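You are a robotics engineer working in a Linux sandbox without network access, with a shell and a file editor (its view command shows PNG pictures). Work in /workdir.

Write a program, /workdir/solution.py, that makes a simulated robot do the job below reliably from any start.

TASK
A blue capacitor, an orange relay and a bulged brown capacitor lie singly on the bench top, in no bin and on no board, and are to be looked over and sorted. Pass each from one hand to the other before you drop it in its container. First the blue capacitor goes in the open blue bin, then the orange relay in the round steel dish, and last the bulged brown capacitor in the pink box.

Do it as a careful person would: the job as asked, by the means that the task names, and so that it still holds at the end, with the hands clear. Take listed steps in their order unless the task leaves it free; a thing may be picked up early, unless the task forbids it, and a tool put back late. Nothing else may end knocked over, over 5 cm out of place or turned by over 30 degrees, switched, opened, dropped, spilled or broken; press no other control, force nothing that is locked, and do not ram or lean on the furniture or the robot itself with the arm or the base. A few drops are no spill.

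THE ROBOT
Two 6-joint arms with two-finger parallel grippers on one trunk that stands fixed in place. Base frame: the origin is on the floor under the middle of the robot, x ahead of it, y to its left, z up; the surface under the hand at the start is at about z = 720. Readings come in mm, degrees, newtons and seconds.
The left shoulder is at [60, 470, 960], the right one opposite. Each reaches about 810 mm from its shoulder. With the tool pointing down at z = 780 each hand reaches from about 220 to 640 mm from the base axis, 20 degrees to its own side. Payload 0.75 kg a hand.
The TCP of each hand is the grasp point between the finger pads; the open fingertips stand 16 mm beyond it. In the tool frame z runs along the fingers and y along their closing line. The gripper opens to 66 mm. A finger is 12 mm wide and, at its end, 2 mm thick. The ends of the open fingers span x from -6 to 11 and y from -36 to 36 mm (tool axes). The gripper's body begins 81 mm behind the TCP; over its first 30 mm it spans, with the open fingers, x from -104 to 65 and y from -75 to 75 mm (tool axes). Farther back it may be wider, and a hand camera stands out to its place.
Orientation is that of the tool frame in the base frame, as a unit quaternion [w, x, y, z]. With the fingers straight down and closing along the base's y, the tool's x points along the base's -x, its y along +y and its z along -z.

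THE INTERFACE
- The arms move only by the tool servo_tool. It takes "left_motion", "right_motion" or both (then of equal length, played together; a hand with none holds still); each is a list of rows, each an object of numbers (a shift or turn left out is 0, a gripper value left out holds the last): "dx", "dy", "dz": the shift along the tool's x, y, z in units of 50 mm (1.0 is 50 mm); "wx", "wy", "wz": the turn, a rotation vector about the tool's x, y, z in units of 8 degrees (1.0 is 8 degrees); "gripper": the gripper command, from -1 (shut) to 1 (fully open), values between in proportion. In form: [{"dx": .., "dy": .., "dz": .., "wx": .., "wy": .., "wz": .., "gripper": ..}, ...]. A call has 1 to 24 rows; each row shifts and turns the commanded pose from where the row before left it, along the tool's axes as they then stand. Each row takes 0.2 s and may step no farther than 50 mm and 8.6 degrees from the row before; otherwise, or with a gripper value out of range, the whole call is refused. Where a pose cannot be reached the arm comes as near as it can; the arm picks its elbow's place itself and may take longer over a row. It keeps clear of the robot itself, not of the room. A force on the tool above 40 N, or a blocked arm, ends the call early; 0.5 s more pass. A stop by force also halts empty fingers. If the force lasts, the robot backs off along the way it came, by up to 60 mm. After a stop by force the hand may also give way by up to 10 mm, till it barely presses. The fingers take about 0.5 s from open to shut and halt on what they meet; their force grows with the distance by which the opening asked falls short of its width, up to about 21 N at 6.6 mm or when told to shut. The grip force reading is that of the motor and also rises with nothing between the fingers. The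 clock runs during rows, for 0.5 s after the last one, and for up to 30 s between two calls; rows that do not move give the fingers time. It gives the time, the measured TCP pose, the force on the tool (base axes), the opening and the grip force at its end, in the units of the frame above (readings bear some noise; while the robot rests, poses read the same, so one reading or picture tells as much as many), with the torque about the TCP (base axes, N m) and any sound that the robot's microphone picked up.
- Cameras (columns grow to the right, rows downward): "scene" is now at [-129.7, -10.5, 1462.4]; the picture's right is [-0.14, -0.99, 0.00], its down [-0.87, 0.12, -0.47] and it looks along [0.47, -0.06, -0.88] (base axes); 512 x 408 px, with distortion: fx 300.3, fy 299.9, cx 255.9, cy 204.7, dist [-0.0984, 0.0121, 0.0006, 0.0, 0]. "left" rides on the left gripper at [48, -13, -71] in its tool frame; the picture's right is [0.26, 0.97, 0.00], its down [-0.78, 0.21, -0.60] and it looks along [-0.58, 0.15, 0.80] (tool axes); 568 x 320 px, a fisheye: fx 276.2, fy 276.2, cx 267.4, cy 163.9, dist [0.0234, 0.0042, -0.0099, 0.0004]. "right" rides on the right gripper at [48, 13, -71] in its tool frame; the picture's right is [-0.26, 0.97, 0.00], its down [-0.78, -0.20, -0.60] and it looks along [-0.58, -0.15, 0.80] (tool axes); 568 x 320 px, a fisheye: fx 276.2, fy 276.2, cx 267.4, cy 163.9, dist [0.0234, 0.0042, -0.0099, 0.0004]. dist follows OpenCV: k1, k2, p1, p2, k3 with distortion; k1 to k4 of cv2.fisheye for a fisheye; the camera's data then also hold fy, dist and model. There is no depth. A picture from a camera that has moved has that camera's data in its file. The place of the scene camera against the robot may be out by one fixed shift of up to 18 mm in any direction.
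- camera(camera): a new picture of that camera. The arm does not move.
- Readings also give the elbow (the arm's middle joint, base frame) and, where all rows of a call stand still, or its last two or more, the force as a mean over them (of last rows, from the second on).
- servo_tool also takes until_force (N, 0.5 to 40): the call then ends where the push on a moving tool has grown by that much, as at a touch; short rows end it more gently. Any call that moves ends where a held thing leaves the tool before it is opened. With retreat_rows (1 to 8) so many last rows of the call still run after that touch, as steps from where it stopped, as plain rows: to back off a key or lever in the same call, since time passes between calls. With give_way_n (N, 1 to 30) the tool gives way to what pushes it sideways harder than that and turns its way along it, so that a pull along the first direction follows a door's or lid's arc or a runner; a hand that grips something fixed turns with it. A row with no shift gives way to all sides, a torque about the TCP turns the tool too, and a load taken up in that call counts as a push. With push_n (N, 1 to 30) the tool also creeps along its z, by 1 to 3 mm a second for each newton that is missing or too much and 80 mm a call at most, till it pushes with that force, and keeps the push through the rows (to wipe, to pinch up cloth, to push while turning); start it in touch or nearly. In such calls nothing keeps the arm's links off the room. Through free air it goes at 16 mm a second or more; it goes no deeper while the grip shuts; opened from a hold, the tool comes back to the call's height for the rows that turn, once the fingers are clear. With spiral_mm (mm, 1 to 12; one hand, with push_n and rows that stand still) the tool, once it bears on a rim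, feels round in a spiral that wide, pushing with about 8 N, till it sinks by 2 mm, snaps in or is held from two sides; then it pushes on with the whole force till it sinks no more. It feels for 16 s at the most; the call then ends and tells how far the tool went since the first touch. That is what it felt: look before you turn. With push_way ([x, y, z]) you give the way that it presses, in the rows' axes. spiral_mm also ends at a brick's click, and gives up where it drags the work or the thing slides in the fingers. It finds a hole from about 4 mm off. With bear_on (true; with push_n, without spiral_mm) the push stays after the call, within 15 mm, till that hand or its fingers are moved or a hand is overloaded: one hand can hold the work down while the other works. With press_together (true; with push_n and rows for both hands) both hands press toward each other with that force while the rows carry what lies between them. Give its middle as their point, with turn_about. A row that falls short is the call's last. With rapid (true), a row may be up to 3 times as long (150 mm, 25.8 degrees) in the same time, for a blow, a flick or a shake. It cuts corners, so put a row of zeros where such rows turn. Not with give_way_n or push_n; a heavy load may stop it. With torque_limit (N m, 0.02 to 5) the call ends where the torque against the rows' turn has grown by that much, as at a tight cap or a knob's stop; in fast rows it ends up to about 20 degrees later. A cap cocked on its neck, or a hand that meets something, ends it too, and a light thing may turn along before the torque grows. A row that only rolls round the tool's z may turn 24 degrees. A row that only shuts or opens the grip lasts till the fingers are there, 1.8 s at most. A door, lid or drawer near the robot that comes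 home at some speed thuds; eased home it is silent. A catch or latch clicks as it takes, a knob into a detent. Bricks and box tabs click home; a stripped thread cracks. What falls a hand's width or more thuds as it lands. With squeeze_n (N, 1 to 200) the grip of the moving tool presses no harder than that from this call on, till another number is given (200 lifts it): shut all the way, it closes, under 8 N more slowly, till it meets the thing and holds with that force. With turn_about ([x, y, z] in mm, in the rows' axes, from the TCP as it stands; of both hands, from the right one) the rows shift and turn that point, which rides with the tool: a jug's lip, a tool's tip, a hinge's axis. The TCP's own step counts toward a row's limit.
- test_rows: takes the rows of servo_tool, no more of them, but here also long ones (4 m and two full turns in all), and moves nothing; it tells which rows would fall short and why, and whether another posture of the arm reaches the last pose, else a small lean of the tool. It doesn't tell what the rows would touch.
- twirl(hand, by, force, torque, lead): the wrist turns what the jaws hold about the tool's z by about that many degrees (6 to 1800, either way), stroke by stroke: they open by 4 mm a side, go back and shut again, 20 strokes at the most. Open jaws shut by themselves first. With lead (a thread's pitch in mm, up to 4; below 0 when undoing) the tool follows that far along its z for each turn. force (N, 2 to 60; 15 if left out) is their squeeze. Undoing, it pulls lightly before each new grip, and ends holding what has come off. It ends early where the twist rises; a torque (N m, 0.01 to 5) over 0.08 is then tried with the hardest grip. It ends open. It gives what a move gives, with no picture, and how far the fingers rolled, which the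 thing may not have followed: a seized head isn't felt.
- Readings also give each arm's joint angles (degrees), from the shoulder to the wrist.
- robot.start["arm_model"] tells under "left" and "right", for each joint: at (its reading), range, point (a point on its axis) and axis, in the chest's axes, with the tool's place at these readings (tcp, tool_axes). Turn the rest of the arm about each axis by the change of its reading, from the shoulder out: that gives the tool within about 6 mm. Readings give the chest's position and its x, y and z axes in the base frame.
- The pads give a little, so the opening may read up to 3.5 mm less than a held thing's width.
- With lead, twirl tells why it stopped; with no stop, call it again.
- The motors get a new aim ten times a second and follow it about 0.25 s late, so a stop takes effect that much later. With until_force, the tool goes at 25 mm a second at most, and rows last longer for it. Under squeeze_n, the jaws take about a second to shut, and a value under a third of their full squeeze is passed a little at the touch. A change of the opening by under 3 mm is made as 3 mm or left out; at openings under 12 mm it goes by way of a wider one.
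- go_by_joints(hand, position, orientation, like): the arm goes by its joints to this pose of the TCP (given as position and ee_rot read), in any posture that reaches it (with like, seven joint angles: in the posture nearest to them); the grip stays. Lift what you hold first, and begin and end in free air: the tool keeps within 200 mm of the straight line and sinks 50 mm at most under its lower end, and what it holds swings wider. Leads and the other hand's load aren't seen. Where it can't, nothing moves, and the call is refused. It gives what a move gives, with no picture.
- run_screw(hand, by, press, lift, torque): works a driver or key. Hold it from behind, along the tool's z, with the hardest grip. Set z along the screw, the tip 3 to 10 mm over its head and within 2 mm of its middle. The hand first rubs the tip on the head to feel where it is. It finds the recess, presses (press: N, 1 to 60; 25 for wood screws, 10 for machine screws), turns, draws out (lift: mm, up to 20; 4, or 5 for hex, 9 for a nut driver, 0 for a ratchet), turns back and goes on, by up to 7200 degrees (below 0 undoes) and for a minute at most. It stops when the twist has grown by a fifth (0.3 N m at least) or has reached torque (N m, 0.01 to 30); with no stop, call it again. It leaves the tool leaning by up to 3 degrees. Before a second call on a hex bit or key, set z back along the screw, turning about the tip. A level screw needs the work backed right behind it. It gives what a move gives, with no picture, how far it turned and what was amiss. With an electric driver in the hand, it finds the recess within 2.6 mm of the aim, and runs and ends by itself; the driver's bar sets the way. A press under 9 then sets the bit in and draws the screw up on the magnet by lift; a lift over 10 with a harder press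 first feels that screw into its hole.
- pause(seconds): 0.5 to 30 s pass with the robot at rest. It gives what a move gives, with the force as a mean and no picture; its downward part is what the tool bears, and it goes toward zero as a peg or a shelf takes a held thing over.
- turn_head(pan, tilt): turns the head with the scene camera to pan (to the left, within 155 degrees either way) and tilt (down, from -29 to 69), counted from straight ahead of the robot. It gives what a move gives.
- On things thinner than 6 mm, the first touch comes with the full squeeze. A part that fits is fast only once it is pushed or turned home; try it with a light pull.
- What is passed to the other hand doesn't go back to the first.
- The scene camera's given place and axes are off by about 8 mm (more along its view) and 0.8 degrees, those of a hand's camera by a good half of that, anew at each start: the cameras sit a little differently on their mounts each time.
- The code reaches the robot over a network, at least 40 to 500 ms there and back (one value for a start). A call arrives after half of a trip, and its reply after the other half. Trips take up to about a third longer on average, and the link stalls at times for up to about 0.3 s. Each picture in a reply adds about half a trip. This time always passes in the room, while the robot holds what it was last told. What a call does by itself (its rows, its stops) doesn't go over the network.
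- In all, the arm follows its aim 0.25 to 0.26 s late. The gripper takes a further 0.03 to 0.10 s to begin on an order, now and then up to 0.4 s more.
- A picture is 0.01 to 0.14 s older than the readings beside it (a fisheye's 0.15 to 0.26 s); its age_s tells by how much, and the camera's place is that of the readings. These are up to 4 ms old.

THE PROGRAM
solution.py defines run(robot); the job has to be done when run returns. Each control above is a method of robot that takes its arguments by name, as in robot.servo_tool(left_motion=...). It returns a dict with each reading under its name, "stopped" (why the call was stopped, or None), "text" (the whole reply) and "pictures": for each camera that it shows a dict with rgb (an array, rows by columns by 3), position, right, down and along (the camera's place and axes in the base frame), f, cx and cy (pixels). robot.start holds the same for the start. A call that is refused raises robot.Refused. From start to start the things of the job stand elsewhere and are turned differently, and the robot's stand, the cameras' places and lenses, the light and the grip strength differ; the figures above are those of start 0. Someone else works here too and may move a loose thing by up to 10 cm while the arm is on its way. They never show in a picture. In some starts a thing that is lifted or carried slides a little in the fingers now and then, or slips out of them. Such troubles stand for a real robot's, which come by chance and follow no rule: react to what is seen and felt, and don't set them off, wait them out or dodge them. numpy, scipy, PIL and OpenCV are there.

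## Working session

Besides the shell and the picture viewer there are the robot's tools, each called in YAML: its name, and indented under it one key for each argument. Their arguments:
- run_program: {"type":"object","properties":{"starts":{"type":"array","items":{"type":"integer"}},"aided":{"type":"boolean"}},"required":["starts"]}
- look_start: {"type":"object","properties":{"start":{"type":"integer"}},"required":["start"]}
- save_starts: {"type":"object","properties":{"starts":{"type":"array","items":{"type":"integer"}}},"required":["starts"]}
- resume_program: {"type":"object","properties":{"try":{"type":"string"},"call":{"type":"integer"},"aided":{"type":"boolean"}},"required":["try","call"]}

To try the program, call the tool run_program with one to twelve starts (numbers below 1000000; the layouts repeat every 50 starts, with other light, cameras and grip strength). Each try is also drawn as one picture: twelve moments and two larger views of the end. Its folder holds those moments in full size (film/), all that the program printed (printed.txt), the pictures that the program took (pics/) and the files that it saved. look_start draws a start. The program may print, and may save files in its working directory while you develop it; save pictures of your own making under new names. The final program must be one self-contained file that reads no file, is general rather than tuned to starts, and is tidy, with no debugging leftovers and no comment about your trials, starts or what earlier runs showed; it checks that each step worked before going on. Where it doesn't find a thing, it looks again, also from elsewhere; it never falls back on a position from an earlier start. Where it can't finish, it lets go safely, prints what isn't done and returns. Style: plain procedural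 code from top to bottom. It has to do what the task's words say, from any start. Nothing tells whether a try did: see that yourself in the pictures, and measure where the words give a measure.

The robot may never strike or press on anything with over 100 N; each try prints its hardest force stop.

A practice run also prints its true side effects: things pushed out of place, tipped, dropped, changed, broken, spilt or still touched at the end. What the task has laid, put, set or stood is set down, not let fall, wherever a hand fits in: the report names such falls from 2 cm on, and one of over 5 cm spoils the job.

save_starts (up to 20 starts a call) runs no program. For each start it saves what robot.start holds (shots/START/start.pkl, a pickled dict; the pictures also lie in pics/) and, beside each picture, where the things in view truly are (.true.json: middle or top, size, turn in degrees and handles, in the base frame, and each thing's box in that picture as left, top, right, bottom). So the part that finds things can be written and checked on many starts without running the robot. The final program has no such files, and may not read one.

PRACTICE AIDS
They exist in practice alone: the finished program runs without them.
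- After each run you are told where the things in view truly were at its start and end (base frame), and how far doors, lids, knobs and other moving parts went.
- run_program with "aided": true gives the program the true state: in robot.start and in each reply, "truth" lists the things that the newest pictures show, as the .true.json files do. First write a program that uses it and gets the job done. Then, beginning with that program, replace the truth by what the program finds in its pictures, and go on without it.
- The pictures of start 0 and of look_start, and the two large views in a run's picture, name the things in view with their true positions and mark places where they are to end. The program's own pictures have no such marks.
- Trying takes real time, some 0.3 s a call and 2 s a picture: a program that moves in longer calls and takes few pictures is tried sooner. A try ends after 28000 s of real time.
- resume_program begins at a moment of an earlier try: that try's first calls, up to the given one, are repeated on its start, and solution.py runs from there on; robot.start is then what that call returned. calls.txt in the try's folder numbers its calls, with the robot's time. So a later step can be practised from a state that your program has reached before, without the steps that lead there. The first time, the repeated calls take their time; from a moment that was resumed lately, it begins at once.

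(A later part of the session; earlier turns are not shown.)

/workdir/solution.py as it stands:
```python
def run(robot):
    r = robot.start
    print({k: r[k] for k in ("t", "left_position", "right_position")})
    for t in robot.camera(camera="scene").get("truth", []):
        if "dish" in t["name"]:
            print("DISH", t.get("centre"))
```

resume_program:
  try: "041_start7020"
  call: 97
  aided: true

```text
start 7020: the program ran to its end; ended at 185 s after 1 calls; force stops 0; side effects: relay is still touched; picture: runs/042_start7020/film.png
truly, at the start (base frame, mm): blue capacitor middle [326.0, -60.0, 729.0], turned -90.0 degrees; blue parts bin middle [323.0, 196.0, 745.0], turned 0.0 degrees; orange relay middle [370.0, -6.0, 727.0], turned -60.0 degrees; steel dish middle [477.0, -7.0, 745.0], turned -34.0 degrees; bulged brown capacitor middle [306.0, 50.0, 729.0], turned -90.0 degrees; pink antistatic box middle [345.0, -159.0, 745.0], turned 112.0 degrees; sponge middle [580.0, -210.0, 736.0]; parts scale tare button middle [554.0, 235.0, 739.0], slid to -0.0 (shut 0.0, open 2.0); board brush middle [560.0, 130.0, 736.0], turned 0.0 degrees; flux remover spray button middle [670.0, 135.0, 862.0], slid to -0.0 (shut 0.0, open 3.0); job card middle [590.0, -30.0, 720.0], turned -93.0 degrees; flux remover can middle [670.0, 135.0, 785.0], turned -90.0 degrees
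truly, at the end (base frame, mm): blue capacitor middle [317.0, 192.0, 733.0], turned 129.0 degrees; blue parts bin middle [323.0, 196.0, 745.0], turned 0.0 degrees; orange relay middle [307.0, -16.0, 860.0], turned 90.0 degrees; steel dish middle [490.0, 61.0, 745.0], turned -35.0 degrees; bulged brown capacitor middle [306.0, 50.0, 729.0], turned -90.0 degrees; pink antistatic box middle [345.0, -159.0, 745.0], turned 112.0 degrees; job card middle [590.0, -30.0, 720.0], turned -93.0 degrees; board brush middle [560.0, 130.0, 736.0], turned 0.0 degrees; sponge middle [580.0, -210.0, 736.0]; parts scale tare button middle [554.0, 235.0, 739.0], slid to -0.0 (shut 0.0, open 2.0); flux remover spray button middle [670.0, 135.0, 862.0], slid to -0.0 (shut 0.0, open 3.0); flux remover can middle [670.0, 135.0, 785.0], turned -90.0 degrees; parts scale middle [640.0, 290.0, 729.0], turned -90.0 degrees; blue capacitor middle [587.0, 585.0, 742.0], turned -90.0 degrees; blue ink pad middle [690.0, -85.0, 726.0], turned -90.0 degrees; red control board middle [575.0, 610.0, 727.0], turned -90.0 degrees
truly, parts that move: parts scale tare button slides from 0 (shut) to 2 (open) mm: -0 at the start, -0 to -0 on the way, -0 at the end; flux remover spray button slides from 0 (shut) to 3 (open) mm: -0 at the start, -0 to -0 on the way, -0 at the end; top cabinet drawer slides from 0 (shut) to 420 (open) mm: 0 at the start, 0 to 0 on the way, 0 at the end; label printer switch turns from 0 (shut) to 60 (open) degrees: 0 at the start, 0 to 0 on the way, 0 at the end; print button slides from 0 (shut) to 3 (open) mm: -0 at the start, -0 to -0 on the way, -0 at the end
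{'t': 184.9, 'left_position': [300.4, 369.9, 953.1], 'right_position': [295.6, -15.1, 862.1]}
DISH [490.0, 61.0, 745.0]
```

resume_program:
  try: "041_start7020"
  call: 99
  aided: true

```text
start 7020: the program ran to its end; ended at 191 s after 1 calls; force stops 0; side effects: relay is still touched; picture: runs/043_start7020/film.png
truly, at the start (base frame, mm): blue capacitor middle [326.0, -60.0, 729.0], turned -90.0 degrees; blue parts bin middle [323.0, 196.0, 745.0], turned 0.0 degrees; orange relay middle [370.0, -6.0, 727.0], turned -60.0 degrees; steel dish middle [477.0, -7.0, 745.0], turned -34.0 degrees; bulged brown capacitor middle [306.0, 50.0, 729.0], turned -90.0 degrees; pink antistatic box middle [345.0, -159.0, 745.0], turned 112.0 degrees; sponge middle [580.0, -210.0, 736.0]; parts scale tare button middle [554.0, 235.0, 739.0], slid to -0.0 (shut 0.0, open 2.0); board brush middle [560.0, 130.0, 736.0], turned 0.0 degrees; flux remover spray button middle [670.0, 135.0, 862.0], slid to -0.0 (shut 0.0, open 3.0); job card middle [590.0, -30.0, 720.0], turned -93.0 degrees; flux remover can middle [670.0, 135.0, 785.0], turned -90.0 degrees
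truly, at the end (base frame, mm): blue capacitor middle [317.0, 192.0, 733.0], turned 129.0 degrees; blue parts bin middle [323.0, 196.0, 745.0], turned 0.0 degrees; orange relay middle [465.0, -24.0, 881.0], turned -136.0 degrees; steel dish middle [490.0, 61.0, 745.0], turned -35.0 degrees; bulged brown capacitor middle [306.0, 50.0, 729.0], turned -90.0 degrees; pink antistatic box middle [345.0, -159.0, 745.0], turned 112.0 degrees; job card middle [590.0, -30.0, 720.0], turned -93.0 degrees; board brush middle [560.0, 130.0, 736.0], turned 0.0 degrees; flux remover spray button middle [670.0, 135.0, 862.0], slid to -0.0 (shut 0.0, open 3.0); sponge middle [580.0, -210.0, 736.0]; flux remover can middle [670.0, 135.0, 785.0], turned -90.0 degrees; blue ink pad middle [690.0, -85.0, 726.0], turned -90.0 degrees; print button middle [750.0, 7.0, 784.0], slid to -0.0 (shut 0.0, open 3.0); label printer switch middle [750.0, 63.0, 789.0], turned to 0.0 degrees (shut 0.0, open 60.0); rubber stamp middle [790.0, -75.0, 759.0], turned 0.0 degrees; tub lid middle [750.0, -210.0, 776.0], turned -90.0 degrees
truly, parts that move: parts scale tare button slides from 0 (shut) to 2 (open) mm: -0 at the start, -0 to -0 on the way, -0 at the end; flux remover spray button slides from 0 (shut) to 3 (open) mm: -0 at the start, -0 to -0 on the way, -0 at the end; print button slides from 0 (shut) to 3 (open) mm: -0 at the start, -0 to -0 on the way, -0 at the end; label printer switch turns from 0 (shut) to 60 (open) degrees: 0 at the start, 0 to 0 on the way, 0 at the end
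{'t': 190.8, 'left_position': [301.8, 369.6, 953.5], 'right_position': [467.4, -22.0, 885.6]}
DISH [490.0, 61.0, 745.0]
```

```bash
cd /workdir && cp solution.py review/probe.py && cp old/final_20of20.py solution.py && md5sum solution.py
```

```text
00864f28a93ce9c4e3bea4f2e181b5eb  solution.py
```

```bash
cd /workdir && cp review/probe.py solution.py
```

```text
(no output)
```

resume_program:
  try: "041_start7020"
  call: 82
  aided: true

```text
start 7020: the program ran to its end; ended at 165 s after 1 calls; force stops 0; side effects: relay is still touched; picture: runs/044_start7020/film.png
truly, at the start (base frame, mm): blue capacitor middle [326.0, -60.0, 729.0], turned -90.0 degrees; blue parts bin middle [323.0, 196.0, 745.0], turned 0.0 degrees; orange relay middle [370.0, -6.0, 727.0], turned -60.0 degrees; steel dish middle [477.0, -7.0, 745.0], turned -34.0 degrees; bulged brown capacitor middle [306.0, 50.0, 729.0], turned -90.0 degrees; pink antistatic box middle [345.0, -159.0, 745.0], turned 112.0 degrees; sponge middle [580.0, -210.0, 736.0]; parts scale tare button middle [554.0, 235.0, 739.0], slid to -0.0 (shut 0.0, open 2.0); board brush middle [560.0, 130.0, 736.0], turned 0.0 degrees; flux remover spray button middle [670.0, 135.0, 862.0], slid to -0.0 (shut 0.0, open 3.0); job card middle [590.0, -30.0, 720.0], turned -93.0 degrees; flux remover can middle [670.0, 135.0, 785.0], turned -90.0 degrees
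truly, at the end (base frame, mm): blue capacitor middle [317.0, 192.0, 733.0], turned 129.0 degrees; blue parts bin middle [323.0, 196.0, 745.0], turned 0.0 degrees; orange relay middle [305.0, -19.0, 887.0], turned 85.0 degrees; steel dish middle [490.0, 61.0, 745.0], turned -35.0 degrees; bulged brown capacitor middle [306.0, 50.0, 729.0], turned -90.0 degrees; pink antistatic box middle [345.0, -159.0, 745.0], turned 112.0 degrees; sponge middle [580.0, -210.0, 736.0]; board brush middle [560.0, 130.0, 736.0], turned 0.0 degrees; job card middle [590.0, -30.0, 720.0], turned -93.0 degrees; parts scale tare button middle [554.0, 235.0, 739.0], slid to -0.0 (shut 0.0, open 2.0); flux remover spray button middle [670.0, 135.0, 862.0], slid to -0.0 (shut 0.0, open 3.0); flux remover can middle [670.0, 135.0, 785.0], turned -90.0 degrees; blue ink pad middle [690.0, -85.0, 726.0], turned -90.0 degrees; tub lid middle [750.0, -210.0, 776.0], turned -90.0 degrees; print button middle [750.0, 7.0, 784.0], slid to -0.0 (shut 0.0, open 3.0)
truly, parts that move: parts scale tare button slides from 0 (shut) to 2 (open) mm: -0 at the start, -0 to -0 on the way, -0 at the end; flux remover spray button slides from 0 (shut) to 3 (open) mm: -0 at the start, -0 to -0 on the way, -0 at the end; top cabinet drawer slides from 0 (shut) to 420 (open) mm: 0 at the start, 0 to 0 on the way, 0 at the end; label printer switch turns from 0 (shut) to 60 (open) degrees: 0 at the start, 0 to 0 on the way, 0 at the end; print button slides from 0 (shut) to 3 (open) mm: -0 at the start, -0 to -0 on the way, -0 at the end
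{'t': 164.9, 'left_position': [337.2, -4.7, 900.9], 'right_position': [334.3, -181.8, 945.7]}
DISH [490.0, 61.0, 745.0]
```

resume_program:
  try: "041_start7020"
  call: 80
  aided: true

```text
start 7020: the program ran to its end; ended at 155 s after 1 calls; force stops 0; side effects: relay is still touched; picture: runs/045_start7020/film.png
truly, at the start (base frame, mm): blue capacitor middle [326.0, -60.0, 729.0], turned -90.0 degrees; blue parts bin middle [323.0, 196.0, 745.0], turned 0.0 degrees; orange relay middle [370.0, -6.0, 727.0], turned -60.0 degrees; steel dish middle [477.0, -7.0, 745.0], turned -34.0 degrees; bulged brown capacitor middle [306.0, 50.0, 729.0], turned -90.0 degrees; pink antistatic box middle [345.0, -159.0, 745.0], turned 112.0 degrees; sponge middle [580.0, -210.0, 736.0]; parts scale tare button middle [554.0, 235.0, 739.0], slid to -0.0 (shut 0.0, open 2.0); board brush middle [560.0, 130.0, 736.0], turned 0.0 degrees; flux remover spray button middle [670.0, 135.0, 862.0], slid to -0.0 (shut 0.0, open 3.0); job card middle [590.0, -30.0, 720.0], turned -93.0 degrees; flux remover can middle [670.0, 135.0, 785.0], turned -90.0 degrees
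truly, at the end (base frame, mm): blue capacitor middle [317.0, 192.0, 733.0], turned 129.0 degrees; blue parts bin middle [323.0, 196.0, 745.0], turned 0.0 degrees; orange relay middle [369.0, -4.0, 824.0], turned -59.0 degrees; steel dish middle [490.0, 61.0, 745.0], turned -35.0 degrees; bulged brown capacitor middle [306.0, 50.0, 729.0], turned -90.0 degrees; pink antistatic box middle [345.0, -159.0, 745.0], turned 112.0 degrees; board brush middle [560.0, 130.0, 736.0], turned 0.0 degrees; sponge middle [580.0, -210.0, 736.0]; parts scale tare button middle [554.0, 235.0, 739.0], slid to -0.0 (shut 0.0, open 2.0); blue wiping cloth middle [482.0, -592.0, 801.0], its own corners [[359.0, -466.0, 801.0], [355.0, -705.0, 802.0], [596.0, -712.0, 801.0], [601.0, -473.0, 801.0]], 100% lying open; flux remover spray button middle [670.0, 135.0, 862.0], slid to -0.0 (shut 0.0, open 3.0); flux remover can middle [670.0, 135.0, 785.0], turned -90.0 degrees; blue ink pad middle [690.0, -85.0, 726.0], turned -90.0 degrees; print button middle [750.0, 7.0, 784.0], slid to -0.0 (shut 0.0, open 3.0); label printer switch middle [750.0, 63.0, 789.0], turned to 0.0 degrees (shut 0.0, open 60.0); top cabinet drawer middle [474.0, -590.0, 670.0], slid to 0.0 (shut 0.0, open 420.0)
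truly, parts that move: parts scale tare button slides from 0 (shut) to 2 (open) mm: -0 at the start, -0 to -0 on the way, -0 at the end; flux remover spray button slides from 0 (shut) to 3 (open) mm: -0 at the start, -0 to -0 on the way, -0 at the end; top cabinet drawer slides from 0 (shut) to 420 (open) mm: 0 at the start, 0 to 0 on the way, 0 at the end; label printer switch turns from 0 (shut) to 60 (open) degrees: 0 at the start, 0 to 0 on the way, 0 at the end; print button slides from 0 (shut) to 3 (open) mm: -0 at the start, -0 to -0 on the way, -0 at the end
{'t': 154.4, 'left_position': [360.0, -6.3, 835.1], 'right_position': [302.4, -369.5, 956.2]}
DISH [490.0, 61.0, 745.0]
```

```bash
cd /workdir && cp old/final_20of20.py solution.py && md5sum solution.py
```

```text
00864f28a93ce9c4e3bea4f2e181b5eb  solution.py
```

```bash
cd /workdir && cp review/probe.py solution.py
```

```text
(no output)
```

resume_program:
  try: "041_start7020"
  call: 68
  aided: true

```text
start 7020: the program ran to its end; ended at 135 s after 1 calls; force stops 0; side effects: none; picture: runs/046_start7020/film.png
truly, at the start (base frame, mm): blue capacitor middle [326.0, -60.0, 729.0], turned -90.0 degrees; blue parts bin middle [323.0, 196.0, 745.0], turned 0.0 degrees; orange relay middle [370.0, -6.0, 727.0], turned -60.0 degrees; steel dish middle [477.0, -7.0, 745.0], turned -34.0 degrees; bulged brown capacitor middle [306.0, 50.0, 729.0], turned -90.0 degrees; pink antistatic box middle [345.0, -159.0, 745.0], turned 112.0 degrees; sponge middle [580.0, -210.0, 736.0]; parts scale tare button middle [554.0, 235.0, 739.0], slid to -0.0 (shut 0.0, open 2.0); board brush middle [560.0, 130.0, 736.0], turned 0.0 degrees; flux remover spray button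 middle [670.0, 135.0, 862.0], slid to -0.0 (shut 0.0, open 3.0); job card middle [590.0, -30.0, 720.0], turned -93.0 degrees; flux remover can middle [670.0, 135.0, 785.0], turned -90.0 degrees
truly, at the end (base frame, mm): blue capacitor middle [317.0, 192.0, 733.0], turned 129.0 degrees; blue parts bin middle [323.0, 196.0, 745.0], turned 0.0 degrees; orange relay middle [370.0, -6.0, 727.0], turned -60.0 degrees; steel dish middle [490.0, 61.0, 745.0], turned -35.0 degrees; bulged brown capacitor middle [306.0, 50.0, 729.0], turned -90.0 degrees; pink antistatic box middle [345.0, -159.0, 745.0], turned 112.0 degrees; job card middle [590.0, -30.0, 720.0], turned -93.0 degrees; board brush middle [560.0, 130.0, 736.0], turned 0.0 degrees; sponge middle [580.0, -210.0, 736.0]; blue wiping cloth middle [482.0, -592.0, 801.0], its own corners [[359.0, -466.0, 801.0], [355.0, -705.0, 802.0], [596.0, -712.0, 801.0], [601.0, -473.0, 801.0]], 100% lying open; flux remover can middle [670.0, 135.0, 785.0], turned -90.0 degrees; flux remover spray button middle [670.0, 135.0, 862.0], slid to -0.0 (shut 0.0, open 3.0); blue ink pad middle [690.0, -85.0, 726.0], turned -90.0 degrees; print button middle [750.0, 7.0, 784.0], slid to -0.0 (shut 0.0, open 3.0); label printer switch middle [750.0, 63.0, 789.0], turned to 0.0 degrees (shut 0.0, open 60.0); top cabinet drawer middle [474.0, -590.0, 670.0], slid to 0.0 (shut 0.0, open 420.0)
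truly, parts that move: parts scale tare button slides from 0 (shut) to 2 (open) mm: -0 at the start, -0 to -0 on the way, -0 at the end; flux remover spray button slides from 0 (shut) to 3 (open) mm: -0 at the start, -0 to -0 on the way, -0 at the end; top cabinet drawer slides from 0 (shut) to 420 (open) mm: 0 at the start, 0 to 0 on the way, 0 at the end; label printer switch turns from 0 (shut) to 60 (open) degrees: 0 at the start, 0 to 0 on the way, 0 at the end; print button slides from 0 (shut) to 3 (open) mm: -0 at the start, -0 to -0 on the way, -0 at the end
{'t': 134.6, 'left_position': [373.9, -9.5, 813.3], 'right_position': [301.9, -369.5, 955.9]}
DISH [490.0, 61.0, 745.0]
```

resume_program:
  try: "041_start7020"
  call: 63
  aided: true

```text
start 7020: the program ran to its end; ended at 122 s after 1 calls; force stops 0; side effects: none; picture: runs/047_start7020/film.png
truly, at the start (base frame, mm): blue capacitor middle [326.0, -60.0, 729.0], turned -90.0 degrees; blue parts bin middle [323.0, 196.0, 745.0], turned 0.0 degrees; orange relay middle [370.0, -6.0, 727.0], turned -60.0 degrees; steel dish middle [477.0, -7.0, 745.0], turned -34.0 degrees; bulged brown capacitor middle [306.0, 50.0, 729.0], turned -90.0 degrees; pink antistatic box middle [345.0, -159.0, 745.0], turned 112.0 degrees; sponge middle [580.0, -210.0, 736.0]; parts scale tare button middle [554.0, 235.0, 739.0], slid to -0.0 (shut 0.0, open 2.0); board brush middle [560.0, 130.0, 736.0], turned 0.0 degrees; flux remover spray button middle [670.0, 135.0, 862.0], slid to -0.0 (shut 0.0, open 3.0); job card middle [590.0, -30.0, 720.0], turned -93.0 degrees; flux remover can middle [670.0, 135.0, 785.0], turned -90.0 degrees
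truly, at the end (base frame, mm): blue capacitor middle [317.0, 192.0, 733.0], turned 129.0 degrees; blue parts bin middle [323.0, 196.0, 745.0], turned 0.0 degrees; orange relay middle [370.0, -6.0, 727.0], turned -60.0 degrees; steel dish middle [477.0, -7.0, 745.0], turned -34.0 degrees; bulged brown capacitor middle [306.0, 50.0, 729.0], turned -90.0 degrees; pink antistatic box middle [345.0, -159.0, 745.0], turned 112.0 degrees; job card middle [590.0, -30.0, 720.0], turned -93.0 degrees; board brush middle [560.0, 130.0, 736.0], turned 0.0 degrees; sponge middle [580.0, -210.0, 736.0]; flux remover spray button middle [670.0, 135.0, 862.0], slid to -0.0 (shut 0.0, open 3.0); flux remover can middle [670.0, 135.0, 785.0], turned -90.0 degrees; blue ink pad middle [690.0, -85.0, 726.0], turned -90.0 degrees; parts scale tare button middle [554.0, 235.0, 739.0], slid to -0.0 (shut 0.0, open 2.0); print button middle [750.0, 7.0, 784.0], slid to -0.0 (shut 0.0, open 3.0); label printer switch middle [750.0, 63.0, 789.0], turned to 0.0 degrees (shut 0.0, open 60.0); tub lid middle [750.0, -210.0, 776.0], turned -90.0 degrees
truly, parts that move: parts scale tare button slides from 0 (shut) to 2 (open) mm: -0 at the start, -0 to -0 on the way, -0 at the end; flux remover spray button slides from 0 (shut) to 3 (open) mm: -0 at the start, -0 to -0 on the way, -0 at the end; top cabinet drawer slides from 0 (shut) to 420 (open) mm: 0 at the start, 0 to 0 on the way, 0 at the end; label printer switch turns from 0 (shut) to 60 (open) degrees: 0 at the start, 0 to 0 on the way, 0 at the end; print button slides from 0 (shut) to 3 (open) mm: -0 at the start, -0 to -0 on the way, -0 at the end
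{'t': 121.8, 'left_position': [302.5, 369.9, 954.2], 'right_position': [450.7, -25.9, 892.4]}
DISH [477.0, -7.0, 745.0]
```

```bash
cd /workdir && cp old/final_20of20.py solution.py && md5sum solution.py
```

```text
00864f28a93ce9c4e3bea4f2e181b5eb  solution.py
```

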